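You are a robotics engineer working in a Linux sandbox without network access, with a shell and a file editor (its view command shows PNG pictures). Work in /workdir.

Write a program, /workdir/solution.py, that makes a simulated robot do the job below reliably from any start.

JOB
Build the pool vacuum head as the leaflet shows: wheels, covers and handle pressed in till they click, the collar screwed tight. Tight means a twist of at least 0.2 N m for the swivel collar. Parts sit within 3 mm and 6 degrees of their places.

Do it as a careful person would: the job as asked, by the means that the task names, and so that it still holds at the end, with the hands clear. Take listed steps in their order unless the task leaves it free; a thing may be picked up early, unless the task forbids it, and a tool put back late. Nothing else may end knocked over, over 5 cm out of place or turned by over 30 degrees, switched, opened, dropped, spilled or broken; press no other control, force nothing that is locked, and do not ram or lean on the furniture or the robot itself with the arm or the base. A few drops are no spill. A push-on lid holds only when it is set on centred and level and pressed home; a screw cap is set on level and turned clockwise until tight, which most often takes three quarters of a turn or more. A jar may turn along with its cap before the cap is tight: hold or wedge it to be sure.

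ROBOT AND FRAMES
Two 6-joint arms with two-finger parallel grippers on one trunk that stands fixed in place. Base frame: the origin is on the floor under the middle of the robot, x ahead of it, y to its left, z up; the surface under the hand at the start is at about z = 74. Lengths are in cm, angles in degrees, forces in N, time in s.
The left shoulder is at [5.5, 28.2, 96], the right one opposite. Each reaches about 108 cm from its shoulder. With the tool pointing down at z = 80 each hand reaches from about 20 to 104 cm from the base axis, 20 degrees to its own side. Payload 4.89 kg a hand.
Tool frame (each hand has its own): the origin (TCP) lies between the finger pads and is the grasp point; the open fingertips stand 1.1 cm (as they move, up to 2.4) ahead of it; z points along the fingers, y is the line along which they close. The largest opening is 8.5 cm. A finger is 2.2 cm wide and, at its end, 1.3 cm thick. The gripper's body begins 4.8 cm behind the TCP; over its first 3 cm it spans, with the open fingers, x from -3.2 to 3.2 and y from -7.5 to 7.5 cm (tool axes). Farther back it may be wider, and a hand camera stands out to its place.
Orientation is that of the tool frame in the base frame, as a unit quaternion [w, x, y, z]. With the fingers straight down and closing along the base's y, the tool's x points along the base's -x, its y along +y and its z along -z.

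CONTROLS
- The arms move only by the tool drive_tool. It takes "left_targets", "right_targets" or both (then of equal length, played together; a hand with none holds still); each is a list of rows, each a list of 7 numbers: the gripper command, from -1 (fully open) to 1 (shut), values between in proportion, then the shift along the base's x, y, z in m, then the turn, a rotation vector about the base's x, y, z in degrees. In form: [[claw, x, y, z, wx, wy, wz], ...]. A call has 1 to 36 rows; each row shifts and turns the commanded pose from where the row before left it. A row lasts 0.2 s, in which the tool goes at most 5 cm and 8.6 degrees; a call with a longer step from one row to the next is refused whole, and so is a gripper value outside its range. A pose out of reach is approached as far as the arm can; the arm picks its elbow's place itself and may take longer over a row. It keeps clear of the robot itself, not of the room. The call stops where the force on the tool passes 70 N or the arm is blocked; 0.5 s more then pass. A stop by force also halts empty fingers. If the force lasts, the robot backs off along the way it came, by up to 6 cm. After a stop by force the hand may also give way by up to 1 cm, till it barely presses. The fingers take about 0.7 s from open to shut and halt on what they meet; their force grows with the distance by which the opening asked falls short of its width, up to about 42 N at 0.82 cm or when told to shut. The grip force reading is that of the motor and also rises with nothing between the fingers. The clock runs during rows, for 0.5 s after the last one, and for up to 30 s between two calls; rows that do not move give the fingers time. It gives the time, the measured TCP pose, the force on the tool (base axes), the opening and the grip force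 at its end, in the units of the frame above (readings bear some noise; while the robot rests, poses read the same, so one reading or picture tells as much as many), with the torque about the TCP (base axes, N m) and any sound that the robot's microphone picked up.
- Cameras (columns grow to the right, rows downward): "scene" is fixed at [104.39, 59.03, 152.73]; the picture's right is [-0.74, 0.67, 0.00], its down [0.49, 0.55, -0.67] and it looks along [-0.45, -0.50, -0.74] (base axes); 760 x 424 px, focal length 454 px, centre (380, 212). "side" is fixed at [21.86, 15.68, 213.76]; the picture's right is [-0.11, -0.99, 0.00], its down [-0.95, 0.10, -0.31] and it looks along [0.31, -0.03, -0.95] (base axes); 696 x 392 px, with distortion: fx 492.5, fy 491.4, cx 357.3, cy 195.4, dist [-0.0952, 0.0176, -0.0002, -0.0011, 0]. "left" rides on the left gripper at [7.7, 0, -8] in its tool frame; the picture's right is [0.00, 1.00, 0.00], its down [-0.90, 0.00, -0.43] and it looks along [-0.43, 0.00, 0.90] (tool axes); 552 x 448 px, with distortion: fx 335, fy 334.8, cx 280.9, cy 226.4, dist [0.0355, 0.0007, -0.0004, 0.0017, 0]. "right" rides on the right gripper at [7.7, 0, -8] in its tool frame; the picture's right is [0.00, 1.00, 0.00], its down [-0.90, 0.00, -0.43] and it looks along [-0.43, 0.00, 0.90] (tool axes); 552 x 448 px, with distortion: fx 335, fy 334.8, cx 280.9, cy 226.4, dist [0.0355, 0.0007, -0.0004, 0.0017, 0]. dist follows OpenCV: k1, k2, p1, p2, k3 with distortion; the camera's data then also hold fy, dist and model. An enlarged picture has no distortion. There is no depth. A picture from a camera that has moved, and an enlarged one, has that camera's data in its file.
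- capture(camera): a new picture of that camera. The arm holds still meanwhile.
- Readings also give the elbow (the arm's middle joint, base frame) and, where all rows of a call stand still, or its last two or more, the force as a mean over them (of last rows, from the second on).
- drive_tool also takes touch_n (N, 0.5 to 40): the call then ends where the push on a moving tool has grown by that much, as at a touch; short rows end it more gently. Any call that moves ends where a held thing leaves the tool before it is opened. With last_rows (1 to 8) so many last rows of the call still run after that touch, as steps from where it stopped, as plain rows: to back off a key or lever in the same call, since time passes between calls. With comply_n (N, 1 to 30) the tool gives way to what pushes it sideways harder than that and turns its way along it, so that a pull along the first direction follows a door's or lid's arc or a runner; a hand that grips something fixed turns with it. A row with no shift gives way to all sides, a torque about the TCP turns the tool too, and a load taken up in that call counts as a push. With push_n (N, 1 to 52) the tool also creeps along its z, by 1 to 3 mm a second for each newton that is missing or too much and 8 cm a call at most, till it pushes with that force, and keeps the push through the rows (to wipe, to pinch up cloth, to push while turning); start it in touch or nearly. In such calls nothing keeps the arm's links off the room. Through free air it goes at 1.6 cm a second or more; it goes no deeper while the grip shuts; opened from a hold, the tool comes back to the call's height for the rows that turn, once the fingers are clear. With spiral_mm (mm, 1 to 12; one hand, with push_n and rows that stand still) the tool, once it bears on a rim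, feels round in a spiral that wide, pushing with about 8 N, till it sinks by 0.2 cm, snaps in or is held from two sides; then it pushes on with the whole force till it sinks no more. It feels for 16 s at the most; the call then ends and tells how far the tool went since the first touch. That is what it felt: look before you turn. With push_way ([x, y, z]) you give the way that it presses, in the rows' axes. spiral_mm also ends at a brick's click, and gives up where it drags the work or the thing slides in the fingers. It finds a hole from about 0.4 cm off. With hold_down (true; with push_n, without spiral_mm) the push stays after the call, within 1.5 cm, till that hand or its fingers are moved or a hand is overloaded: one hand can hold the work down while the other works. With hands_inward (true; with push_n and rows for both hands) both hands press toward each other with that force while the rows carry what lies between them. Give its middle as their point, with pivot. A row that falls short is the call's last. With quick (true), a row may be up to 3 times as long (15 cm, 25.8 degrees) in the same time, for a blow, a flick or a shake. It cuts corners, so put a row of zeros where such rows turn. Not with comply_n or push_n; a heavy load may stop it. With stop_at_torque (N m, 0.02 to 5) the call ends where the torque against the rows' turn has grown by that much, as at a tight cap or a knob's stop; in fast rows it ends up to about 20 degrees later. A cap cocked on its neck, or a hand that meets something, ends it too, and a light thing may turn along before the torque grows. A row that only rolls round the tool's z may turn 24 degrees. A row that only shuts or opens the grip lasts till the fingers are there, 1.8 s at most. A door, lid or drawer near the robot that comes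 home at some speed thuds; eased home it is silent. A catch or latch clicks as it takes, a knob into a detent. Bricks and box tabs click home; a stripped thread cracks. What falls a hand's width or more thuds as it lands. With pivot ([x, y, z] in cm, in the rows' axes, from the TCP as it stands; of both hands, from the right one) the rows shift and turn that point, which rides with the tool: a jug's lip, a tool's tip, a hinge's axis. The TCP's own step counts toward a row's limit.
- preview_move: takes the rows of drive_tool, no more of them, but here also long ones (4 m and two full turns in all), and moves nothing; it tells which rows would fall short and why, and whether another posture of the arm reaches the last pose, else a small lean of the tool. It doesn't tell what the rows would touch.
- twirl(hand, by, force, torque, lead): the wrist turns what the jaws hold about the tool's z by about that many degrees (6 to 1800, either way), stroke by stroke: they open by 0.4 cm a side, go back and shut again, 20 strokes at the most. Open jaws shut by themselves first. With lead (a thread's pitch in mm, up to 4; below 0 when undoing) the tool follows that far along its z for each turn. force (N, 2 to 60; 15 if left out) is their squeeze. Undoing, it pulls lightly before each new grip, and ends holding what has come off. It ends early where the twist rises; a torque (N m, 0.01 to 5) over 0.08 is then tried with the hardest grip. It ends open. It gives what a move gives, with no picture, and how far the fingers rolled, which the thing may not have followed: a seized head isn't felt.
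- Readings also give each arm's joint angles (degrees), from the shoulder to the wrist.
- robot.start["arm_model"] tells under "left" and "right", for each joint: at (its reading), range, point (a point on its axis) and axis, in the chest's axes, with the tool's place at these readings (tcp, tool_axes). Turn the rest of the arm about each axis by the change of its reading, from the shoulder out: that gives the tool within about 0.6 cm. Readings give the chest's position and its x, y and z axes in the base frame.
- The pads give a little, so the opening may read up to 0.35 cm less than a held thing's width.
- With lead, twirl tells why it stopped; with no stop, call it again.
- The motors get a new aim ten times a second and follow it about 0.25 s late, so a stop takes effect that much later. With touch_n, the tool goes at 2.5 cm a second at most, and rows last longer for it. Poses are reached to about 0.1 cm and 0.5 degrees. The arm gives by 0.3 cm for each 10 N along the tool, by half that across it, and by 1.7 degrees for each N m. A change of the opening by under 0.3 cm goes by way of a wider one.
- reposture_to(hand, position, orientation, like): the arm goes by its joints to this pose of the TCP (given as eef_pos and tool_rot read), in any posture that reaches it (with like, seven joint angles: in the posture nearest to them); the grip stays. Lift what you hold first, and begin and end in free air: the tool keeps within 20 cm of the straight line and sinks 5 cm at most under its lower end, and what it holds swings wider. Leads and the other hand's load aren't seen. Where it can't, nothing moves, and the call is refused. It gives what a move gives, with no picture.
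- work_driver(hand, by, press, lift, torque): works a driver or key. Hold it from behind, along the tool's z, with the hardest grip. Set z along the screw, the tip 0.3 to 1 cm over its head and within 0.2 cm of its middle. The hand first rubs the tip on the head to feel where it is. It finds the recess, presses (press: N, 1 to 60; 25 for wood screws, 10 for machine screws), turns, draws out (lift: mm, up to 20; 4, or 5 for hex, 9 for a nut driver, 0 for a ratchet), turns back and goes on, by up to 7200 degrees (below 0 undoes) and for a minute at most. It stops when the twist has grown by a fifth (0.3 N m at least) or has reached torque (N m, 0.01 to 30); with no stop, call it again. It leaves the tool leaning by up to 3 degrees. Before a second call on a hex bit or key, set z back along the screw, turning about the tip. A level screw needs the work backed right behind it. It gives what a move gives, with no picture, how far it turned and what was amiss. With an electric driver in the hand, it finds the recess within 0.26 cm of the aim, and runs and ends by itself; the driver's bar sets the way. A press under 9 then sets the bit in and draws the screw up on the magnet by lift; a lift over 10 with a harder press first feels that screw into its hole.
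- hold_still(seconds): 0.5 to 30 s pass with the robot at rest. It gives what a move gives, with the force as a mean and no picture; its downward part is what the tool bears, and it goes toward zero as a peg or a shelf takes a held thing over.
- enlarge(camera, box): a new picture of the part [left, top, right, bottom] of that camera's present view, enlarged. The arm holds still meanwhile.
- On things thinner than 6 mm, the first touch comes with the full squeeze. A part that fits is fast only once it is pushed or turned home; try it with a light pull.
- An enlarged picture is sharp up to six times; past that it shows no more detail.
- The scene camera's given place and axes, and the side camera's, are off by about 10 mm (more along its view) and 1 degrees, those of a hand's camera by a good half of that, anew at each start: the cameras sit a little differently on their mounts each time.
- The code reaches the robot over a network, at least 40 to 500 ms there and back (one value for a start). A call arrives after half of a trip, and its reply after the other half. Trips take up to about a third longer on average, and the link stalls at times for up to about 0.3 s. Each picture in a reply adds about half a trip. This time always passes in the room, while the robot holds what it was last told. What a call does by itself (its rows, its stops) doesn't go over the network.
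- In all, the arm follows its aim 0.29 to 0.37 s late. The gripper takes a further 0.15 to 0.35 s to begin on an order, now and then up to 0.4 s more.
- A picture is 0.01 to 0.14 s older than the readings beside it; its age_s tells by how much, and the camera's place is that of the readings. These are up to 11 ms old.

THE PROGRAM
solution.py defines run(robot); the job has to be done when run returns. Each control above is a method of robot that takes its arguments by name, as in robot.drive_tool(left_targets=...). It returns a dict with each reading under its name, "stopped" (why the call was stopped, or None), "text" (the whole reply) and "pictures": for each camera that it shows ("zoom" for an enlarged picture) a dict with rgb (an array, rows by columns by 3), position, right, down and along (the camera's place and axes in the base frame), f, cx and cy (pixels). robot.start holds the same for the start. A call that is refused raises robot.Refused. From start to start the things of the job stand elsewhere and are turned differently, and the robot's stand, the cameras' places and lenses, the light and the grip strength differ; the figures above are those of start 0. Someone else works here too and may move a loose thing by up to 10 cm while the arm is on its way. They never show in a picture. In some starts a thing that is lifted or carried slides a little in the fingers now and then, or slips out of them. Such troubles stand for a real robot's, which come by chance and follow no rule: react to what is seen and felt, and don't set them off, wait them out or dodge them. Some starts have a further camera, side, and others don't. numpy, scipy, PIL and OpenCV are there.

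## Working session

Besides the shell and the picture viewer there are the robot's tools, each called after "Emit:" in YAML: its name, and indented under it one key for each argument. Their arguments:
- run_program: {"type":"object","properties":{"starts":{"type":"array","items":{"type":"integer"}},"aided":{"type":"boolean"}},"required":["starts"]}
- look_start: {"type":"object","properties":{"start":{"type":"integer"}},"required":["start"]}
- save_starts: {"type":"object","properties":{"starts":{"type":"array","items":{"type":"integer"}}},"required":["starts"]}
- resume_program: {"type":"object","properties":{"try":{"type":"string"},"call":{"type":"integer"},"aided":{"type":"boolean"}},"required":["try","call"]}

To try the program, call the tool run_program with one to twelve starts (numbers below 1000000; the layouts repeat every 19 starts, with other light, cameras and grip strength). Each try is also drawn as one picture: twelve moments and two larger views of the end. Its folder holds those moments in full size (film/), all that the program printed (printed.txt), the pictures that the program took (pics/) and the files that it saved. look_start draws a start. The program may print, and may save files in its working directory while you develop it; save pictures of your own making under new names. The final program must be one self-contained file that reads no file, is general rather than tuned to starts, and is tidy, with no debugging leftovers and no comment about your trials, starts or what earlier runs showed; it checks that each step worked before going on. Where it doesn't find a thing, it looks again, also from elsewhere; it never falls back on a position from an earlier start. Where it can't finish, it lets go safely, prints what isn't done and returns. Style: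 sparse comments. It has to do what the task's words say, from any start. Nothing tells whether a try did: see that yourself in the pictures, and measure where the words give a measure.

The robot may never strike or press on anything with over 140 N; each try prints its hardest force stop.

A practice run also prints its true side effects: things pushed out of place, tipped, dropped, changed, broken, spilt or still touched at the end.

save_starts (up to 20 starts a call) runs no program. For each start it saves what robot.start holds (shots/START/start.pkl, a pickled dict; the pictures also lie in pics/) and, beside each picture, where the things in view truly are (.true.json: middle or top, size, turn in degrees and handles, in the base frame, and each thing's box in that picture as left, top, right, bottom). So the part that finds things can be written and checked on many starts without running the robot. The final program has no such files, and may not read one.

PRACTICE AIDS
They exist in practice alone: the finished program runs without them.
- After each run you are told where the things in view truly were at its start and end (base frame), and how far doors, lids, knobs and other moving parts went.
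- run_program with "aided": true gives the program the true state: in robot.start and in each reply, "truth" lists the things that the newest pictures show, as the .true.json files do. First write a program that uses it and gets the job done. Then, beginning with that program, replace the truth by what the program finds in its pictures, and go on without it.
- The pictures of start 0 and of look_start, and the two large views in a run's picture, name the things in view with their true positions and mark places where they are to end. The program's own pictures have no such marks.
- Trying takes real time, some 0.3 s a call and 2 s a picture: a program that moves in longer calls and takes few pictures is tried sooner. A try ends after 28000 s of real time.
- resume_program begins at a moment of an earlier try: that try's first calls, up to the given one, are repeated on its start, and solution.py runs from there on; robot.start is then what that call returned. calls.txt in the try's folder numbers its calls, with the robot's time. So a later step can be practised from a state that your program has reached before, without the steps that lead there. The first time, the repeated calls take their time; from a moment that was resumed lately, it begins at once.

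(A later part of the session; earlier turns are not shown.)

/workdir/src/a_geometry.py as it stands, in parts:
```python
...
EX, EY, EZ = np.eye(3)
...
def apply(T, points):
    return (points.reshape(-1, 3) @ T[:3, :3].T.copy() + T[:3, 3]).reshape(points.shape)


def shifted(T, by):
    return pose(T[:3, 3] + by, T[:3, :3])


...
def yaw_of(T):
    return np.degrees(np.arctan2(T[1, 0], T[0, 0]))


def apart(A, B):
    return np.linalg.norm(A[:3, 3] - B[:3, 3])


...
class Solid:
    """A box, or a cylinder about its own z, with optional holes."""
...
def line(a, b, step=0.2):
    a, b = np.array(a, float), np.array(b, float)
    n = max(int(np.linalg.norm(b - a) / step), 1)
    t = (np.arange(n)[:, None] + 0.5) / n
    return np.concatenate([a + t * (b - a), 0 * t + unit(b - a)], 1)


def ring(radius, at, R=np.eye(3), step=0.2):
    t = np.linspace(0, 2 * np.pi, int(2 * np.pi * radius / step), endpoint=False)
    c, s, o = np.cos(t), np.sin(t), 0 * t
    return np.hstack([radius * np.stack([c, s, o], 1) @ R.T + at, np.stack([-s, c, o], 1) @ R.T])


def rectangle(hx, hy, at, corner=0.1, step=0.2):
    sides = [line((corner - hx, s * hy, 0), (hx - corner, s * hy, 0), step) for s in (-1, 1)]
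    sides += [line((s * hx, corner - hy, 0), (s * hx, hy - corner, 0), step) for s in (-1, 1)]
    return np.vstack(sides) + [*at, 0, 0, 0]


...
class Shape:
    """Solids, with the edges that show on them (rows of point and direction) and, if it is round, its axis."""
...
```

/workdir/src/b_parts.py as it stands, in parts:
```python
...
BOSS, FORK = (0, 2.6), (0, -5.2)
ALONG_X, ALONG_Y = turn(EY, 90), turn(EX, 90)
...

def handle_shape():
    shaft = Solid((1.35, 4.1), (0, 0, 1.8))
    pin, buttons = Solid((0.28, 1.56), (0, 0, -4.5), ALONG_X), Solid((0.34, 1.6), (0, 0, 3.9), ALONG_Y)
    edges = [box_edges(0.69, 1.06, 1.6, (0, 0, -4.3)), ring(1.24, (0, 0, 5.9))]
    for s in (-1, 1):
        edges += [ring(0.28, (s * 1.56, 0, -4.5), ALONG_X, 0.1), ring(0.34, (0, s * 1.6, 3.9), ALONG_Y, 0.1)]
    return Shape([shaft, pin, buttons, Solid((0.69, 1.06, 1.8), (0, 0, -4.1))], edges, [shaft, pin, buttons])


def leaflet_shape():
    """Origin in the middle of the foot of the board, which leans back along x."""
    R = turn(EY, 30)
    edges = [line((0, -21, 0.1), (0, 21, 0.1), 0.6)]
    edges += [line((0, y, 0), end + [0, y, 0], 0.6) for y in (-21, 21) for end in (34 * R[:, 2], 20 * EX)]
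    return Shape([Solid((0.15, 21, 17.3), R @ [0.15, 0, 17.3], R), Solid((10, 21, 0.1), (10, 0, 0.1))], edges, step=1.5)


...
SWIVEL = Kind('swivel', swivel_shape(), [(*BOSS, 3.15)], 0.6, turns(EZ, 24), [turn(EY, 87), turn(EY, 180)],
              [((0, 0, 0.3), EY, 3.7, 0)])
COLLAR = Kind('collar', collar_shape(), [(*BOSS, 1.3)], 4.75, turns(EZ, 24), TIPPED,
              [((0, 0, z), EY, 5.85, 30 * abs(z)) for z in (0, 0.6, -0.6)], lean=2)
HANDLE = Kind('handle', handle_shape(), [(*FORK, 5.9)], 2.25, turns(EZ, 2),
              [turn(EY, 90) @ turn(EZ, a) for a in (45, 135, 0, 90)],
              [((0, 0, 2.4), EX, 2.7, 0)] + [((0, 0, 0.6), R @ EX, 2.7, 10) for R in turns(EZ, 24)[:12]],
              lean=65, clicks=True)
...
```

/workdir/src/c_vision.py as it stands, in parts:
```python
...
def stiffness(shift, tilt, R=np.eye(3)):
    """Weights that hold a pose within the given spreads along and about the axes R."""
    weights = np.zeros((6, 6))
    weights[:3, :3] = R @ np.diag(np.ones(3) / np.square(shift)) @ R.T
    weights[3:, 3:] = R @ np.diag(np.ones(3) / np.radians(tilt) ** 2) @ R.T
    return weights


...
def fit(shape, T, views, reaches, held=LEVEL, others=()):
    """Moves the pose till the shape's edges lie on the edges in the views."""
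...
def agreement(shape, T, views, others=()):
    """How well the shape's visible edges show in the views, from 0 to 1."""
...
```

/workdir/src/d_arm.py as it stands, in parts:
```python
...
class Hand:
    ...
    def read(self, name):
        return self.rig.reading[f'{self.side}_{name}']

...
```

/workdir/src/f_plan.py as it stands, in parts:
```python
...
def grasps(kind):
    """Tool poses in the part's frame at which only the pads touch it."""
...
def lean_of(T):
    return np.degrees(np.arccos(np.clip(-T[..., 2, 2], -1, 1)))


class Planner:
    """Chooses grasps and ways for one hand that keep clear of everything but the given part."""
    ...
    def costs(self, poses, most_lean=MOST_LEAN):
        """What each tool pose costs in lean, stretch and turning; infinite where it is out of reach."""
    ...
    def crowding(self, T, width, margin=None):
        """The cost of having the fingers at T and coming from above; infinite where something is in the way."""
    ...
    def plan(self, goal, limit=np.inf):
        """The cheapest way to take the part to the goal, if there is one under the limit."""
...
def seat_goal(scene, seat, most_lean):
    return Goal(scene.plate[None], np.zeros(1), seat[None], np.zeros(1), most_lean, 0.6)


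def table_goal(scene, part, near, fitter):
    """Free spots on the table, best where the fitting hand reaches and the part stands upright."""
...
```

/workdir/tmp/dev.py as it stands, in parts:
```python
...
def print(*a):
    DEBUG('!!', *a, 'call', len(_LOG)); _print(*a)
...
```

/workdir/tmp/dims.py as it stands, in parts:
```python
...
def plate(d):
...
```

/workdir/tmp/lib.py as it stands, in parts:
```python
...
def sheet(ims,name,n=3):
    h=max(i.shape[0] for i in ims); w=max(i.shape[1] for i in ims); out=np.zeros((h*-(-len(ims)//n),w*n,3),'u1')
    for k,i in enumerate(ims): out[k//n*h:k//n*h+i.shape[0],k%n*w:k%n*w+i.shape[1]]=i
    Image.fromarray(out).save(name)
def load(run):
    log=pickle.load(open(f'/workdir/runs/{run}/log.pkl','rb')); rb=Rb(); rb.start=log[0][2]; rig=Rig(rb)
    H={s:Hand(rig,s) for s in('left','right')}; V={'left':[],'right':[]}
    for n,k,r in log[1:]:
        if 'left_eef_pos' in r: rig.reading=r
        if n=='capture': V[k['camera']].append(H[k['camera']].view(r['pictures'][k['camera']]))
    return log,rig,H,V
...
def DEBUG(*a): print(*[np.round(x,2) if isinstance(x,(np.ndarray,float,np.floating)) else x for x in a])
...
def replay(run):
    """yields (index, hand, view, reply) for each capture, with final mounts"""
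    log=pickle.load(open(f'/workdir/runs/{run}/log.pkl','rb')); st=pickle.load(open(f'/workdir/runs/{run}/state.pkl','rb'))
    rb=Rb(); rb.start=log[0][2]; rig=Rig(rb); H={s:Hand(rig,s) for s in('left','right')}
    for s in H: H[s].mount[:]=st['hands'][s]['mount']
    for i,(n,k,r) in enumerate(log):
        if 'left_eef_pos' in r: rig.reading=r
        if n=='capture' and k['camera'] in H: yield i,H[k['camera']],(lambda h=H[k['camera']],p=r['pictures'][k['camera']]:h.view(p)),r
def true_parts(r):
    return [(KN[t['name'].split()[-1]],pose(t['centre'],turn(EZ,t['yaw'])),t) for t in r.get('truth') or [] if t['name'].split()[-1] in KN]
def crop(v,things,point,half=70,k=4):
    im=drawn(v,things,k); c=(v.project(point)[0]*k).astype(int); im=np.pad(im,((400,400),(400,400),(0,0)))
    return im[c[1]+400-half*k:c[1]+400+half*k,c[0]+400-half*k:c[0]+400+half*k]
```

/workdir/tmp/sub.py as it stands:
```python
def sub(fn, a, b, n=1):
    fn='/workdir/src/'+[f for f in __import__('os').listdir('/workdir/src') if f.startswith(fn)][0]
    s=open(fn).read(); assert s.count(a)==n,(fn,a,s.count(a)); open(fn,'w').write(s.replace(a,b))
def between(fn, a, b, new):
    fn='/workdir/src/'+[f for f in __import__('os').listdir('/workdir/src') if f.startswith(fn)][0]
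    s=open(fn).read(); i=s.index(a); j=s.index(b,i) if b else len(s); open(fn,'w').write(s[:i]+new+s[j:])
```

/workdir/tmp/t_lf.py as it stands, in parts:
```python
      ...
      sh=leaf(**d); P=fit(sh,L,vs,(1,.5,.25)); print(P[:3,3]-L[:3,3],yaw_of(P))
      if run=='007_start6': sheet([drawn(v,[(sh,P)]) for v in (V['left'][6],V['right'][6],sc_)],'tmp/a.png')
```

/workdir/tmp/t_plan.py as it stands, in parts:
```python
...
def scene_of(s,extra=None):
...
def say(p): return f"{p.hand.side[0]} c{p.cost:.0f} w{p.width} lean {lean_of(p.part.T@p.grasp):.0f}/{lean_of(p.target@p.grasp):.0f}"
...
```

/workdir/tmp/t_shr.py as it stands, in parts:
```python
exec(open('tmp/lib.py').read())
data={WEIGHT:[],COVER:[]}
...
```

```bash
cd /workdir && cat > tmp/t_noise.py <<'EOF'
import pickle,sys,numpy as np,glob
np.set_printoptions(suppress=True,linewidth=200)
for run in sys.argv[1:]:
    log=pickle.load(open(f'/workdir/runs/{run}/log.pkl','rb')); cmd={}; last=log[0][2]; mover=None; rows_=[]; prev=None
    for n,k,r in log[1:]:
        if 'left_eef_pos' not in r: continue
        if n=='drive_tool':
            s='left' if 'left_targets' in k else 'right'; rows=np.array(k[s+'_targets'])
            if s!=mover: cmd=np.array(last[s+'_eef_pos']); prev=None; fresh=0
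            mover=s; d=100*rows[:,1:4].sum(0); L=100*np.linalg.norm(rows[:,1:4],axis=1).sum(); W=np.linalg.norm(rows[:,4:],axis=1).sum(); cmd=cmd+d
            if r['stopped'] or 'push_n' in k: mover=None
            else:
                e=np.array(r[s+'_eef_pos'])-cmd
                if prev is not None: rows_.append([L,W,len(rows),'touch_n' in k,*(e-prev),*prev])
                prev=e
        else: mover=None
        last=r
    a=np.array(rows_); print(run,end=' ')
    for lo,hi in((-1,1e-6),(1e-6,1),(1,4),(4,9),(9,30),(30,300)):
        m=(a[:,0]>lo)&(a[:,0]<=hi)&((a[:,1]<1e-6)|(lo>0))
        if m.sum(): print(f'| L<{hi:.0f} n{m.sum()} d{np.sqrt((a[m,4:7]**2).mean()):.2f}',end=' ')
    print()
EOF
python3 tmp/t_noise.py 008_start0 008_start5 010_start0 010_start1 010_start2 010_start3 011_start1 011_start2 011_start7; python3 - <<'EOF'
import pickle,numpy as np
log=pickle.load(open('/workdir/runs/011_start1/log.pkl','rb'))
print(log[0][2]['arm_model']['left']['point'][0], log[0][2]['chest position'])
print(log[119][2]['text'])
cmd=None
for i in range(95,121):
    n,k,r=log[i]
    if n!='drive_tool': continue
    rows=np.array(k['left_targets']); 
    if cmd is None: cmd=np.array(log[94][2]['left_eef_pos'])
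    cmd=cmd+100*rows[:,1:4].sum(0); print(i,len(rows),round(100*np.linalg.norm(rows[:,1:4],axis=1).sum(),1),(r['left_eef_pos']-cmd).round(2))
EOF
```

```text
008_start0 | L<0 n15 d0.01 | L<1 n13 d0.08 | L<4 n42 d0.09 | L<9 n37 d0.15 | L<30 n25 d0.19 | L<300 n20 d0.16 
008_start5 | L<0 n14 d0.02 | L<1 n9 d0.07 | L<4 n34 d0.08 | L<9 n32 d0.10 | L<30 n20 d0.16 | L<300 n22 d0.14 
010_start0 | L<0 n5 d0.01 | L<1 n4 d0.06 | L<4 n8 d0.12 | L<9 n13 d0.11 | L<30 n22 d0.20 | L<300 n3 d0.16 
010_start1 | L<0 n10 d0.07 | L<1 n7 d0.20 | L<4 n3 d0.10 | L<9 n72 d0.15 | L<30 n65 d0.20 | L<300 n21 d0.20 
010_start2 | L<0 n27 d0.19 | L<1 n18 d0.22 | L<4 n12 d0.09 | L<9 n48 d0.15 | L<30 n36 d0.11 | L<300 n16 d0.12 
010_start3 | L<0 n24 d0.03 | L<1 n12 d0.06 | L<4 n8 d0.08 | L<9 n15 d0.09 | L<30 n18 d0.13 | L<300 n10 d0.15 
011_start1 | L<0 n6 d0.04 | L<1 n3 d0.11 | L<4 n6 d0.08 | L<9 n16 d0.16 | L<30 n15 d0.17 | L<300 n8 d0.19 
011_start2 | L<0 n6 d0.08 | L<1 n2 d0.05 | L<4 n6 d0.11 | L<9 n11 d0.09 | L<30 n14 d0.14 | L<300 n10 d0.16 
011_start7 | L<0 n6 d0.05 | L<1 n2 d0.06 | L<4 n6 d0.07 | L<9 n11 d0.10 | L<30 n15 d0.16 | L<300 n9 d0.15 
[6.0, 42.0, 0.0] [0.01, 0.0, 95.99]
t: 302.5
left_eef_pos: [53.94, 8.56, 87.64]
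left_tool_rot: [0.0, -0.058, 0.998, -0.002]
left_ft_force: [0.6, -0.7, -0.9]
left_ft_torque: [-0.01, 0.02, 0.02]
left_finger_gap: 2.65
left_finger_force: 41.5
left_joint angles: [21.6, 21.5, 0.0, 105.7, 127.3, 89.8, 28.2]
left_elbow: [20.44, 35.66, 135.8]
right_eef_pos: [40.44, -67.84, 104.98]
right_tool_rot: [0.003, -0.003, 1.0, -0.001]
right_ft_force: [0.3, 0.0, -0.9]
right_ft_torque: [0.01, 0.02, 0.03]
right_finger_gap: 6.76
right_finger_force: 0.0
right_joint angles: [-55.1, -10.1, 0.0, 112.9, 103.1, 89.8, -55.4]
right_elbow: [2.1, -35.31, 137.67]
left joints allow a turn about the tool's z of: [200.0, -140.0]
chest position: [0.01, 0.0, 95.99]
chest axes: [[1.0, 0.0, 0.0], [0.0, 1.0, 0.0], [0.0, 0.0, 1.0]]
95 13 58.3 [ 0.31 -0.13  0.23]
97 2 3.0 [ 0.15 -0.14  0.12]
98 13 5.1 [-0.17  0.04  0.47]
99 4 8.0 [0.   0.1  0.21]
100 5 4.3 [0.04 0.05 0.23]
102 10 5.3 [-0.02  0.07  0.36]
104 19 8.5 [-0.   -0.02  0.38]
106 6 4.4 [0.07 0.09 0.33]
108 2 2.9 [0.17 0.04 0.36]
109 13 5.1 [ 0.09 -0.05  0.46]
110 1 0.0 [ 0.08 -0.05  0.48]
111 10 30.6 [-0.05 -0.06  0.61]
113 4 8.0 [ 0.   -0.27  0.47]
115 4 7.8 [ 0.22 -0.43  0.38]
117 2 0.0 [ 0.11 -0.18  0.46]
119 7 3.2 [ 0.01 -0.07  0.45]
120 22 3.1 [ 0.03 -0.04  1.32]
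```

```bash
cd /workdir && cat > tmp/t_held.py <<'EOF'
exec(open('tmp/lib.py').read())
ims=[]
for run in ('011_start0','011_start1','011_start2'):
  for i,h,v,r in replay(run):
    near=[(k,T,t) for k,T,t in true_parts(r) if apart(T,h.T)<5 and k is HANDLE]
    if near:
        k,T,t=near[0]; v=v(); T=fit(k.shape,T,[v],(.15,.1)); c=apply(T,np.array([0,0,1.5])); ims+= [np.hstack([crop(v,[],c,130,2)[:,130:-130],crop(v,[(k.shape,T)],c,130,2)[:,130:-130]])]; break
for run,idx in (('011_start0',77),('011_start1',96),('011_start2',95)):
  for i,h,v,r in replay(run):
    near=[(k,T,t) for k,T,t in true_parts(r) if 8<apart(T,h.T)<13 and k is HANDLE and np.linalg.norm((T-h.T)[:2,3])<1]
    if near:
        k,T,t=near[0]; v=v(); T=fit(k.shape,T,[v],(.15,.1)); c=apply(T,np.array([0,0,1.5])); ims+= [np.hstack([crop(v,[],c,86,3)[:,130:-130],crop(v,[(k.shape,T)],c,86,3)[:,130:-130]])]; break
sheet(ims,'tmp/a.png',3)
EOF
python3 tmp/t_held.py
```

```text
(no output)
```

View /workdir/tmp/a.png

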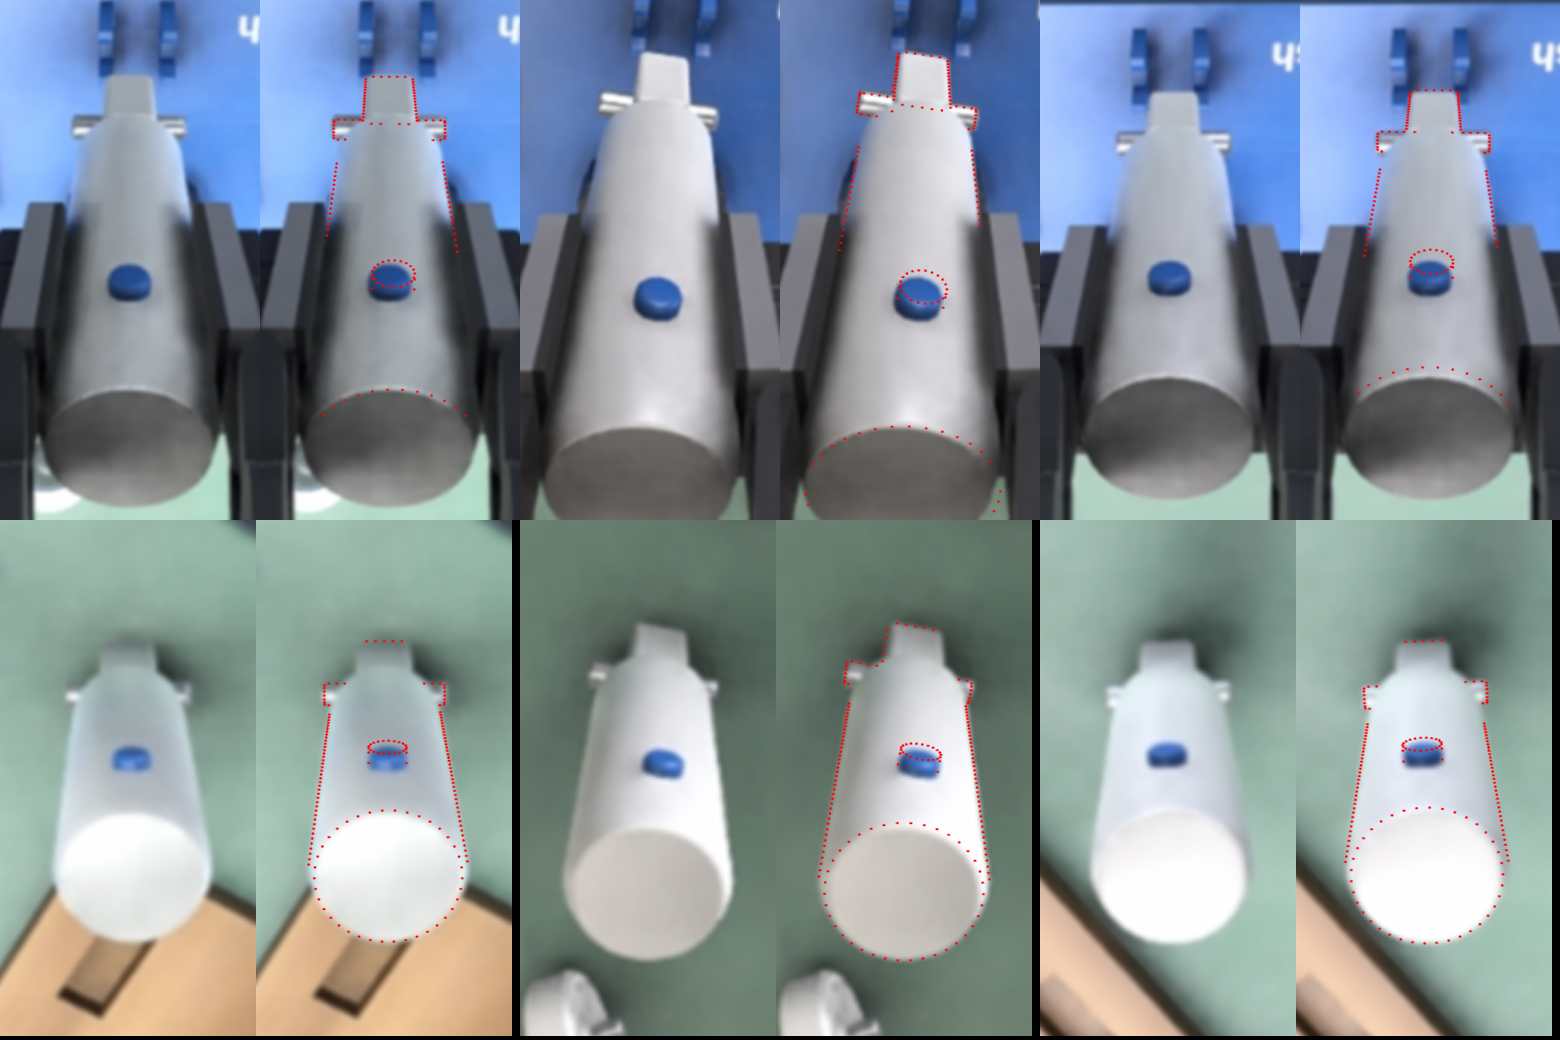

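```bash
cd /workdir && cat > tmp/t_hd.py <<'EOF'
exec(open('tmp/lib.py').read())
data=[]
for run in ('011_start0','011_start1','011_start2','011_start7','010_start3'):
  st=pickle.load(open(f'runs/{run}/state.pkl','rb')); dz=st['plate'][2,3]-75.4; n=0
  for i,h,v,r in replay(run):
    near=[(k,T,t) for k,T,t in true_parts(r) if apart(T,h.T)<13 and k is HANDLE and np.linalg.norm((T-h.T)[:2,3])<6]
    if near and n<5:
        n+=1; v=v(); data.append((shifted(near[0][1],dz*EZ),v,apart(near[0][1],h.T)<5))
print(len(data))
P=dict(r=1.35,rt=1.24,zt=5.9,bz=3.9,bl=1.6,br=.34,hx=.69,hy=1.06,zb=-5.9,pz=-4.5,pl=1.56,pr=.28)
def make(p):
    shaft=Solid((p['r'],4.0),(0,0,1.7)); pin=Solid((p['pr'],p['pl']),(0,0,p['pz']),ALONG_X); but=Solid((p['br'],p['bl']),(0,0,p['bz']),ALONG_Y)
    edges=[rectangle(p['hx'],p['hy'],(0,0,p['zb'])),ring(p['rt'],(0,0,p['zt']))]+[line((x*p['hx'],y*p['hy'],-5.8),(x*p['hx'],y*p['hy'],-2.9)) for x in(-1,1) for y in(-1,1)]
    for s in(-1,1): edges+=[ring(p['pr'],(s*p['pl'],0,p['pz']),ALONG_X,.1),ring(p['br'],(0,s*p['bl'],p['bz']),ALONG_Y,.1)]
    return Shape([shaft,pin,but,Solid((p['hx'],p['hy'],1.8),(0,0,-4.1)),Solid((p['rt'],.2),(0,0,p['zt']-.2))],edges,[shaft,pin,but],step=3)
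poses=[d[0] for d in data]
for it in range(3):
    sh=make(P); poses=[fit(sh,T,[v],(.2,.12,.08),stiffness((1,1,.02 if held else .005),(.02,.02,30))) for T,(_,v,held) in zip(poses,data)]
    def score(p):
        sh=make(p); return np.mean([agreement(sh,T,[v]) for T,(_,v,_) in zip(poses,data)])
    for key in P:
        ds=np.array([-.08,-.04,0,.04,.08])/(1+it*.5); sc=[score({**P,key:P[key]+d}) for d in ds]; P[key]+=ds[np.argmax(sc)]
    print(round(max(sc),3),{k:round(v,2) for k,v in P.items()})
print([round((yaw_of(T)-yaw_of(d[0])+90)%180-90,1) for T,d in zip(poses,data)])
EOF
python3 tmp/t_hd.py
```

```text
19
0.664 {'r': 1.35, 'rt': 1.2, 'zt': 5.9, 'bz': 3.98, 'bl': 1.52, 'br': 0.3, 'hx': 0.69, 'hy': 1.06, 'zb': -5.9, 'pz': -4.5, 'pl': 1.56, 'pr': 0.28}
0.67 {'r': 1.35, 'rt': 1.23, 'zt': 5.9, 'bz': 3.98, 'bl': 1.52, 'br': 0.33, 'hx': 0.69, 'hy': 1.06, 'zb': -5.9, 'pz': -4.5, 'pl': 1.56, 'pr': 0.28}
0.675 {'r': 1.35, 'rt': 1.21, 'zt': 5.92, 'bz': 3.98, 'bl': 1.52, 'br': 0.33, 'hx': 0.67, 'hy': 1.06, 'zb': -5.9, 'pz': -4.5, 'pl': 1.56, 'pr': 0.26}
[-0.3, -1.5, -0.0, -0.1, 0.1, -0.7, -0.3, -0.8, -0.8, 1.2, -0.2, 0.5, -0.7, 1.2, 0.6, -0.3, 0.6, 0.1, 0.9]
```

```bash
cd /workdir && python3 - <<'EOF'
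exec(open('tmp/sub.py').read())
between('b','def handle_shape','def leaflet_shape','''def handle_shape():
    shaft, lug = Solid((1.35, 4.1), (0, 0, 1.8)), Solid((0.68, 1.06, 1.8), (0, 0, -4.1))
    pin, buttons = Solid((0.27, 1.56), (0, 0, -4.5), ALONG_X), Solid((0.33, 1.52), (0, 0, 3.98), ALONG_Y)
    edges = [rectangle(0.68, 1.06, (0, 0, -5.9)), ring(1.22, (0, 0, 5.9))]
    for s in (-1, 1):
        edges += [line((s * 0.68, y, -5.8), (s * 0.68, y, -2.9)) for y in (-1.06, 1.06)]
        edges += [ring(0.27, (s * 1.56, 0, -4.5), ALONG_X, 0.1), ring(0.33, (0, s * 1.52, 3.98), ALONG_Y, 0.1)]
    return Shape([shaft, lug, pin, buttons], edges, [shaft, pin, buttons])


''')
sub('b',"[(*BOSS, 1.3)], 4.75,","[(*BOSS, 1.85)], 4.2,")
sub('b',"for z in (0, 0.6, -0.6)], lean=2)","for z in (0, 0.6, -0.6)])")
EOF
cat > tmp/t_18.py <<'EOF'
__name__='x'; exec(open('tmp/t_plan.py').read()); DEBUG=lambda *a:0
sc,H=scene_of(18)
for p in sc.loose: print(p.kind.name,p.T[:3,3])
print([(T[:3,3],yaw_of(T)) for _,T,_ in sc.fixtures], sc.plate[:3,3])
sc.loose=[p for p in sc.loose if p.kind in (SWIVEL,COLLAR,HANDLE)]
p=[p for p in sc.loose if p.kind is SWIVEL][0]
for h in H:
    pl=Planner(sc,h,p); o=grasps(SWIVEL); picks=p.T@SWIVEL.likes@o.poses[:,None]; c=pl.costs(picks)
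    ok=[(c[g,k],lean_of(picks[g,k]),pl.crowding(picks[g,k],3.7),o.costs[g]) for g,k in zip(*np.nonzero(np.isfinite(c)))]
    print(h.side,len(ok),sorted([np.round(x,1).tolist() for x in ok if np.isfinite(x[2])])[:6])
    for goal in (seat_goal(sc,SWIVEL.seats[0],12),table_goal(sc,p,p.T[:3,3],H[0])):
        r=pl.plan(goal); print(r and say(r))
EOF
python3 tmp/t_18.py
```

```text
weight [ 70.4 -27.6  74.9]
weight [ 84.4 -26.2  74.9]
weight [ 76.9 -30.   74.9]
weight [ 72.8 -37.1  74.9]
swivel [98.9 14.9 76. ]
wheel [72.9 14.3 76. ]
wheel [106.7  28.3  76. ]
wheel [85.9 40.6 76. ]
wheel [75.5 34.8 76. ]
cover [91.5 -9.9 75.1]
cover [ 92.8 -26.3  75.1]
collar [95.3 -0.4 74.9]
handle [90.3 16.5 79.9]
[(array([108.78117288,  -8.22169883,  73.99999396]), -7.57437302028058), (array([82.75069124, 25.92266692, 74.00021408]), 87.54446196742175)] [76.3 -4.3 75.4]
left 240 []
None
None
right 0 []
None
None
```

```bash
cd /workdir; ls; ls src tmp runs; wc -l src/*; cat tmp/build.sh; cat src/a_geometry.py src/b_parts.py
```

```text
base.py
pics
runs
shots
solution.py
src
start0
tmp
runs:
002_start0
003_start3
004_start0
005_start0
006_start0
007_start18
007_start2
007_start5
007_start6
008_start0
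008_start5
009_start0
010_start0
010_start1
010_start2
010_start3
011_start0
011_start1
011_start2
011_start7

src:
a_geometry.py
b_parts.py
c_vision.py
d_arm.py
e_scene.py
f_plan.py
g_job.py

tmp:
1.png
2.png
3.png
4.png
5.png
a.png
b.png
ba.py
build.sh
c.png
cal_007_start18.pkl
cal_007_start2.pkl
cal_007_start5.pkl
cal_007_start6.pkl
calls.py
close_up.txt
dev.py
dims.py
dims2.py
ex1.py
ex2.py
ex3.py
ex4.py
ex5.py
ex6.py
ex7.py
lib.py
m_scene_0.png
m_scene_18.png
m_scene_9.png
mont.py
pics.py
plate.pkl
plate2.pkl
rect.py
resume.py
show.py
sub.py
t_18.py
t_cal.py
t_cal2.py
t_col.py
t_det.py
t_hd.py
t_held.py
t_ik.py
t_lf.py
t_noise.py
t_ov.py
t_pl.py
t_plan.py
t_shr.py
top.py
  201 src/a_geometry.py
  141 src/b_parts.py
  251 src/c_vision.py
  186 src/d_arm.py
  172 src/e_scene.py
  195 src/f_plan.py
  433 src/g_job.py
 1579 total
#!/bin/bash
cd /workdir
if [ "$1" = final ]; then cat src/[a-g]_*.py | grep -v '^ *DEBUG(' > solution.py; else cat src/[a-g]_*.py tmp/dev.py $@ > solution.py; fi
python3 -m py_compile solution.py && wc -l solution.py; rm -rf __pycache__
"""Builds the pool vacuum head: wheels, weights, covers, swivel, collar, handle.

Lengths are in cm and angles in degrees; poses are 4 x 4 matrices in the base frame.
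"""
import functools
import itertools
from collections import namedtuple

import cv2
import numpy as np
from scipy.spatial import cKDTree
from scipy.spatial.transform import Rotation

EX, EY, EZ = np.eye(3)


# ---------------------------------------------------------------- geometry

def turn(axis, angle):
    return cv2.Rodrigues(np.radians(angle) * np.asarray(axis, float))[0]


def turn_vector(R):
    return np.degrees(Rotation.from_matrix(R).as_rotvec())


def angle_between(a, b):
    return np.degrees(np.arccos(np.clip(unit(a) @ unit(b), -1, 1)))


def unit(v):
    return v / np.sqrt(np.einsum('...i,...i', v, v) + 1e-24)[..., None]


def pose(at=(0, 0, 0), R=None):
    T = np.eye(4)
    T[:3, 3] = at
    if R is not None:
        T[:3, :3] = R
    return T


def inverse(T):
    return pose(-T[:3, :3].T @ T[:3, 3], T[:3, :3].T)


def apply(T, points):
    return (points.reshape(-1, 3) @ T[:3, :3].T.copy() + T[:3, 3]).reshape(points.shape)


def shifted(T, by):
    return pose(T[:3, 3] + by, T[:3, :3])


def turned(T, R, about=None):
    about = T[:3, 3] if about is None else about
    return pose(about + R @ (T[:3, 3] - about), R @ T[:3, :3])


def twisted(T, twist):
    return pose(T[:3, 3] + twist[:3], cv2.Rodrigues(twist[3:])[0] @ T[:3, :3])


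def aligning(a, b):
    """The least turn that takes direction a to direction b."""
    axis = np.cross(a, b)
    if np.linalg.norm(axis) < 1e-9:
        axis = np.cross(a, EX if abs(a[0]) < 0.9 else EY)
    return turn(unit(axis), angle_between(a, b))


def yaw_of(T):
    return np.degrees(np.arctan2(T[1, 0], T[0, 0]))


def apart(A, B):
    return np.linalg.norm(A[:3, 3] - B[:3, 3])


def lattice(spans, step):
    axes = [step * np.arange(-round(span / step), round(span / step) + 1) for span in spans]
    return np.stack(np.meshgrid(*axes, indexing='ij'), -1).reshape(-1, 3)


class Solid:
    """A box, or a cylinder about its own z, with optional holes."""

    def __init__(self, half, at=(0, 0, 0), R=None, holes=()):
        self.round = len(half) == 2
        self.half = np.array([half[0], *half] if self.round else half, float)
        self.T = pose(at, R)
        self.back = inverse(self.T)
        self.holes = holes

    def span(self, starts, end):
        a = self.back[:3, :3] @ starts.T + self.back[:3, 3:]
        d = apply(self.back, end)[:, None] - a + 1e-9
        half = self.half[:, None]
        t0, t1 = (-half - a) / d, (half - a) / d
        low, high = np.minimum(t0, t1).max(0), np.maximum(t0, t1).min(0)
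        if self.round:
            dd = d[0] ** 2 + d[1] ** 2
            mid = -(a[0] * d[0] + a[1] * d[1]) / dd
            reach = np.sqrt(np.maximum(mid ** 2 - (a[0] ** 2 + a[1] ** 2 - half[0] ** 2) / dd, 0))
            low, high = np.maximum(low, mid - reach), np.minimum(high, mid + reach)
        return np.maximum(low, 0), np.minimum(high, 1)

    def crossing(self, starts, end):
        """The share of each line from starts to end that runs through the solid."""
        low, high = self.span(starts, end)
        share = np.maximum(high - low, 0)
        for hole in self.holes:
            a, b = hole.span(starts, end)
            share -= np.maximum(np.minimum(high, b) - np.maximum(low, a), 0)
        return share

    def distance(self, points):
        q = np.abs(self.back[:3, :3] @ points.T + self.back[:3, 3:])
        q = np.array([np.hypot(q[0], q[1]), q[2]]) - self.half[1:, None] if self.round else q - self.half[:, None]
        d = np.sqrt((np.maximum(q, 0) ** 2).sum(0)) + np.minimum(q.max(0), 0)
        for hole in self.holes:
            d = np.maximum(d, -hole.distance(points))
        return d

    def skin(self, step):
        """Points on the outer surface."""
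        x, y, z = (np.linspace(-h, h, int(2 * h / step) + 2) for h in self.half)
        points = np.stack(np.meshgrid(x, y, z), -1).reshape(-1, 3)
        points = points[(np.abs(points) > self.half - 1e-6).any(1)]
        if self.round:
            flat = points[:, :2]
            flat *= np.abs(flat).max(1, keepdims=True) / (np.linalg.norm(flat, axis=1, keepdims=True) + 1e-9)
        return apply(self.T, points)


def line(a, b, step=0.2):
    a, b = np.array(a, float), np.array(b, float)
    n = max(int(np.linalg.norm(b - a) / step), 1)
    t = (np.arange(n)[:, None] + 0.5) / n
    return np.concatenate([a + t * (b - a), 0 * t + unit(b - a)], 1)


def ring(radius, at, R=np.eye(3), step=0.2):
    t = np.linspace(0, 2 * np.pi, int(2 * np.pi * radius / step), endpoint=False)
    c, s, o = np.cos(t), np.sin(t), 0 * t
    return np.hstack([radius * np.stack([c, s, o], 1) @ R.T + at, np.stack([-s, c, o], 1) @ R.T])


def rectangle(hx, hy, at, corner=0.1, step=0.2):
    sides = [line((corner - hx, s * hy, 0), (hx - corner, s * hy, 0), step) for s in (-1, 1)]
    sides += [line((s * hx, corner - hy, 0), (s * hx, hy - corner, 0), step) for s in (-1, 1)]
    return np.vstack(sides) + [*at, 0, 0, 0]


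def box_edges(hx, hy, hz, at=(0, 0, 0)):
    posts = [line((x, y, 0.1 - hz), (x, y, hz - 0.1)) for x in (-hx, hx) for y in (-hy, hy)]
    return np.vstack(posts + [rectangle(hx, hy, (0, 0, z)) for z in (-hz, hz)]) + [*at, 0, 0, 0]


class Shape:
    """Solids, with the edges that show on them (rows of point and direction) and, if it is round, its axis."""

    def __init__(self, solids, edges=(), barrels=(), axis=np.zeros(3), step=0.8):
        self.solids, self.axis = solids, axis
        self.edges = np.vstack([np.zeros((0, 6)), *edges])
        self.barrels = barrels
        self.skins = [solid.skin(step) for solid in solids]
        self.skin = np.vstack(self.skins)
        self.radius = np.linalg.norm(self.skin, axis=1).max()
        self.bounds = self.skin.min(0), self.skin.max(0)

    def hides(self, points, eye):
        share = np.max([s.crossing(points, eye) for s in self.solids], 0)
        return share * np.linalg.norm(points - eye, axis=1) > 0.2

    def distance(self, points):
        return np.min([s.distance(points) for s in self.solids], 0)

    def lowest(self, T):
        return (T[..., 2, :3] @ self.skin.T).min(-1) + T[..., 2, 3]

    def room(self, T, obstacles):
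        """The least gap, up to 2, to obstacles given as rows of point and padding."""
        points, pads = apply(inverse(T), obstacles[:, :3]), obstacles[:, 3]
        near = np.maximum(self.bounds[0] - points, points - self.bounds[1]).T.max(0) < pads + 2
        return (self.distance(points[near]) - pads[near]).min(initial=2)

    def outline(self, eye):
        """The edges seen from eye, with the flanks of the round parts."""
        edges = [self.edges]
        for barrel in self.barrels:
            r, _, h = barrel.half
            x, y, _ = apply(barrel.back, eye)
            if np.hypot(x, y) > 1.5 * r:
                for side in (-1, 1):
                    t = np.arctan2(y, x) + side * np.arccos(r / np.hypot(x, y))
                    ends = apply(barrel.T, np.array([[r * np.cos(t), r * np.sin(t), z] for z in (-h, h)]))
                    edges.append(line(*ends))
        edges = np.vstack(edges)
        along_sight = np.abs((unit(edges[:, :3] - eye) * edges[:, 3:]).sum(1))
        return edges[(along_sight < 0.95) & ~self.hides(edges[:, :3], eye)]


# ---------------------------------------------------------------- the kit

PLATE_HEIGHT = 1.4
SLOTS = [(x, y) for x in (-14, 14) for y in (-4, 4)]
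BAYS = (-8.3, 8.3)
BOSS, FORK = (0, 2.6), (0, -5.2)
ALONG_X, ALONG_Y = turn(EY, 90), turn(EX, 90)


def plate_shape():
    """Origin in the middle of the top face, x along its length, y toward the boss."""
    holes = [Solid((0.873, 2.163, 2), (x, y, 0)) for x, y in SLOTS] + [Solid((1.54, 3), (*BOSS, 0))]
    solids = [Solid((16.48, 7.57, 0.235), (0, 0, -0.235), holes=holes),
              Solid((2.49, 0.85), (*BOSS, 0.85), holes=[holes[-1], Solid((2.11, 1), (*BOSS, 2.15))])]
    edges = [rectangle(16.48, 7.57, (0, 0, z), 1.2, 0.4) for z in (0, -0.47)]
    edges += [rectangle(0.873, 2.163, (x, y, 0)) for x, y in SLOTS]
    edges += [ring(r, (*BOSS, z)) for r, z in ((2.43, 1.7), (2.233, 1.7), (2.11, 1.15), (1.54, 1.15), (2.49, 0))]
    for x, y, z in [(*slot, 1.455) for slot in SLOTS] + [(*FORK, 2.22)]:
        for side in (x - 1.12, x + 1.12):
            solids += [Solid((0.28, 1.4, 0.35), (side, y, 0.35)), Solid((0.28, 1.0, z / 2), (side, y, z / 2))]
            edges += [rectangle(0.245, 0.162, (side, y + s, z), 0.03, 0.1) for s in (-0.827, 0.827)]
    for x in BAYS:
        solids.append(Solid((2.375, 2.375, 0.23), (x, 0, 0.23), holes=[Solid((2.087, 2.087, 1), (x, 0, 0))]))
        edges += [rectangle(2.375, 2.375, (x, 0, 0)), rectangle(2.087, 2.087, (x, 0, 0), 0.3)]
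    return Shape(solids, edges)


def wheel_shape():
    tyre, axle = Solid((2.0, 0.55), R=ALONG_X), Solid((0.3, 1.58), R=ALONG_X)
    rim = Solid((1.846, 0.704), R=ALONG_X, holes=[Solid((1.6, 1), R=ALONG_X)])
    rings = ((2.0, 0.55, 0.2), (1.846, 0.704, 0.2), (1.6, 0.704, 0.2), (0.3, 1.58, 0.1))
    edges = [ring(r, (s * x, 0, 0), ALONG_X, step) for r, x, step in rings for s in (-1, 1)]
    return Shape([tyre, rim, axle], edges, [tyre, axle], EX)


def weight_shape():
    return Shape([Solid((2.0, 0.9, 0.9))], [box_edges(1.98, 0.878, 0.878)])


def cover_shape():
    shell = Solid((2.8, 2.8, 1.15), holes=[Solid((2.45, 2.45, 1.15), (0, 0, -0.35))])
    return Shape([shell], [box_edges(2.775, 2.775, 1.125), rectangle(2.45, 2.45, (0, 0, -1.15))])


def swivel_shape():
    bore = [Solid((1.546, 3))]
    tube, flange = Solid((1.85, 2.0), holes=bore), Solid((2.05, 0.245), (0, 0, -1.755), holes=bore)
    rings = ((1.76, 2), (1.546, 2), (1.546, -2), (2.05, -2), (2.05, -1.51), (1.85, -1.51))
    return Shape([tube, flange], [ring(r, (0, 0, z)) for r, z in rings], [tube, flange], EZ)


def collar_shape():
    body = Solid((2.87, 0.91), holes=[Solid((1.91, 2)), Solid((2.55, 0.91), (0, 0, -0.35))])
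    rings = ((2.87, 0.91), (1.91, 0.91), (1.91, 0.56), (2.87, -0.91), (2.55, -0.91))
    return Shape([body], [ring(r, (0, 0, z)) for r, z in rings], [body], EZ)


def handle_shape():
    shaft, lug = Solid((1.35, 4.1), (0, 0, 1.8)), Solid((0.68, 1.06, 1.8), (0, 0, -4.1))
    pin, buttons = Solid((0.27, 1.56), (0, 0, -4.5), ALONG_X), Solid((0.33, 1.52), (0, 0, 3.98), ALONG_Y)
    edges = [rectangle(0.68, 1.06, (0, 0, -5.9)), ring(1.22, (0, 0, 5.9))]
    for s in (-1, 1):
        edges += [line((s * 0.68, y, -5.8), (s * 0.68, y, -2.9)) for y in (-1.06, 1.06)]
        edges += [ring(0.27, (s * 1.56, 0, -4.5), ALONG_X, 0.1), ring(0.33, (0, s * 1.52, 3.98), ALONG_Y, 0.1)]
    return Shape([shaft, lug, pin, buttons], edges, [shaft, pin, buttons])


def leaflet_shape():
    """Origin in the middle of the foot of the board, which leans back along x."""
    R = turn(EY, 30)
    edges = [line((0, -21, 0.1), (0, 21, 0.1), 0.6)]
    edges += [line((0, y, 0), end + [0, y, 0], 0.6) for y in (-21, 21) for end in (34 * R[:, 2], 20 * EX)]
    return Shape([Solid((0.15, 21, 17.3), R @ [0.15, 0, 17.3], R), Solid((10, 21, 0.1), (10, 0, 0.1))], edges, step=1.5)


def leaflet_marks():
    board = np.array([(0.58 * z, y, z) for z in (1, 4, 8) for y in np.linspace(-19, 19, 11)])
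    around = np.array([(x, y, 0) for x in (-1.2, -2.5) for y in np.linspace(-19, 19, 11)]
                      + [(0.58 * z, y, z) for z in (1, 4, 8) for y in (-24, -22.5, 22.5, 24)])
    return [('white', 0.5, board), ('table', -0.5, board), ('table', 0.5, around), ('grey', -0.5, around)]


def slab_marks(colour, hx, hy, z):
    inside = np.vstack([rectangle(hx - d, hy - d, (0, 0, z), step=1.5) for d in (0.6, 2)])
    around = np.vstack([rectangle(hx + d, hy + d, (0, 0, z), step=1.5) for d in (1, 2)])
    return [(colour, 1, inside[:, :3]), (colour, -1, around[:, :3])]


def turns(axis, count):
    return [turn(axis, 360 * k / count) for k in range(count)]


class Kind:
    """A sort of part, with its origin in its middle and its axes as it sits on the plate.

    seats: its places on the plate; rise: how far above a seat it first can touch;
    likes: the turns that map it onto itself; rests: how it can lie other than upright;
    grips: (point, closing direction, width, cost); lean: how far the tool may lean when it is fitted.
    """

    def __init__(self, name, shape, seats, rise, likes, rests, grips, lean=12, clicks=False):
        self.name, self.shape, self.rise, self.grips, self.lean, self.clicks = name, shape, rise, grips, lean, clicks
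        self.seats = [pose(at) for at in seats]
        self.likes = np.array([pose(R=R) for R in likes])
        self.rests = [pose(-shape.lowest(pose(R=R)) * EZ, R) for R in [np.eye(3), *rests]]
        self.headings = [self.turned_about(rest) for rest in self.rests]

    def turned_about(self, rest):
        """The rest turned about the vertical, leaving out turns that look alike."""
        found = []
        for yaw in range(0, 360, 15):
            T = turned(rest, turn(EZ, yaw))
            if not any(np.abs(other @ self.likes - T).max((1, 2)).min() < 0.02 for other in found):
                found.append(T)
        return found


PLATE, PLATE_MARKS = plate_shape(), slab_marks('blue', 16.5, 7.6, 0)
LEAFLET, LEAFLET_MARKS = leaflet_shape(), leaflet_marks()
HOLDER = Shape([Solid((5.5, 10.75, 0.65), (0, 0, 0.65))], [box_edges(5.5, 10.75, 0.65, (0, 0, 0.65))])
HOLDER_MARKS = slab_marks('wood', 5.5, 10.75, 1.3)
TIPPED = [turn(EY, 90), turn(EY, 180)]
WHEEL = Kind('wheel', wheel_shape(), [(x, y, 0.7) for x, y in SLOTS], 2.75,
             [a @ b for a in turns(EZ, 2) for b in turns(EX, 30)], [turn(EY, 32), turn(EY, 61)],
             [((0, 0, 0), EY, 3.95, 0), ((0, 0, 0), EX, 3.15, 20)], clicks=True)
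WEIGHT = Kind('weight', weight_shape(), [(x, y, 0.9) for x in BAYS for y in (1.1, -1.1)], 1.8,
              [a @ b for a in turns(EZ, 2) for b in turns(EX, 4)], TIPPED[:1],
              [((0, 0.3, 0), EX, 4.0, 0), ((0, 0, 0), EY, 1.8, 20)])
COVER = Kind('cover', cover_shape(), [(x, 0, 1.15) for x in BAYS], 1.8, turns(EZ, 4), TIPPED,
             [((0, 0, z), EY, 5.6, 30 * abs(z)) for z in (0, 0.6, -0.6)], clicks=True)
SWIVEL = Kind('swivel', swivel_shape(), [(*BOSS, 3.15)], 0.6, turns(EZ, 24), [turn(EY, 87), turn(EY, 180)],
              [((0, 0, 0.3), EY, 3.7, 0)])
COLLAR = Kind('collar', collar_shape(), [(*BOSS, 1.85)], 4.2, turns(EZ, 24), TIPPED,
              [((0, 0, z), EY, 5.85, 30 * abs(z)) for z in (0, 0.6, -0.6)])
HANDLE = Kind('handle', handle_shape(), [(*FORK, 5.9)], 2.25, turns(EZ, 2),
              [turn(EY, 90) @ turn(EZ, a) for a in (45, 135, 0, 90)],
              [((0, 0, 2.4), EX, 2.7, 0)] + [((0, 0, 0.6), R @ EX, 2.7, 10) for R in turns(EZ, 24)[:12]],
              lean=65, clicks=True)
KINDS = (WHEEL, WEIGHT, COVER, SWIVEL, COLLAR, HANDLE)
```

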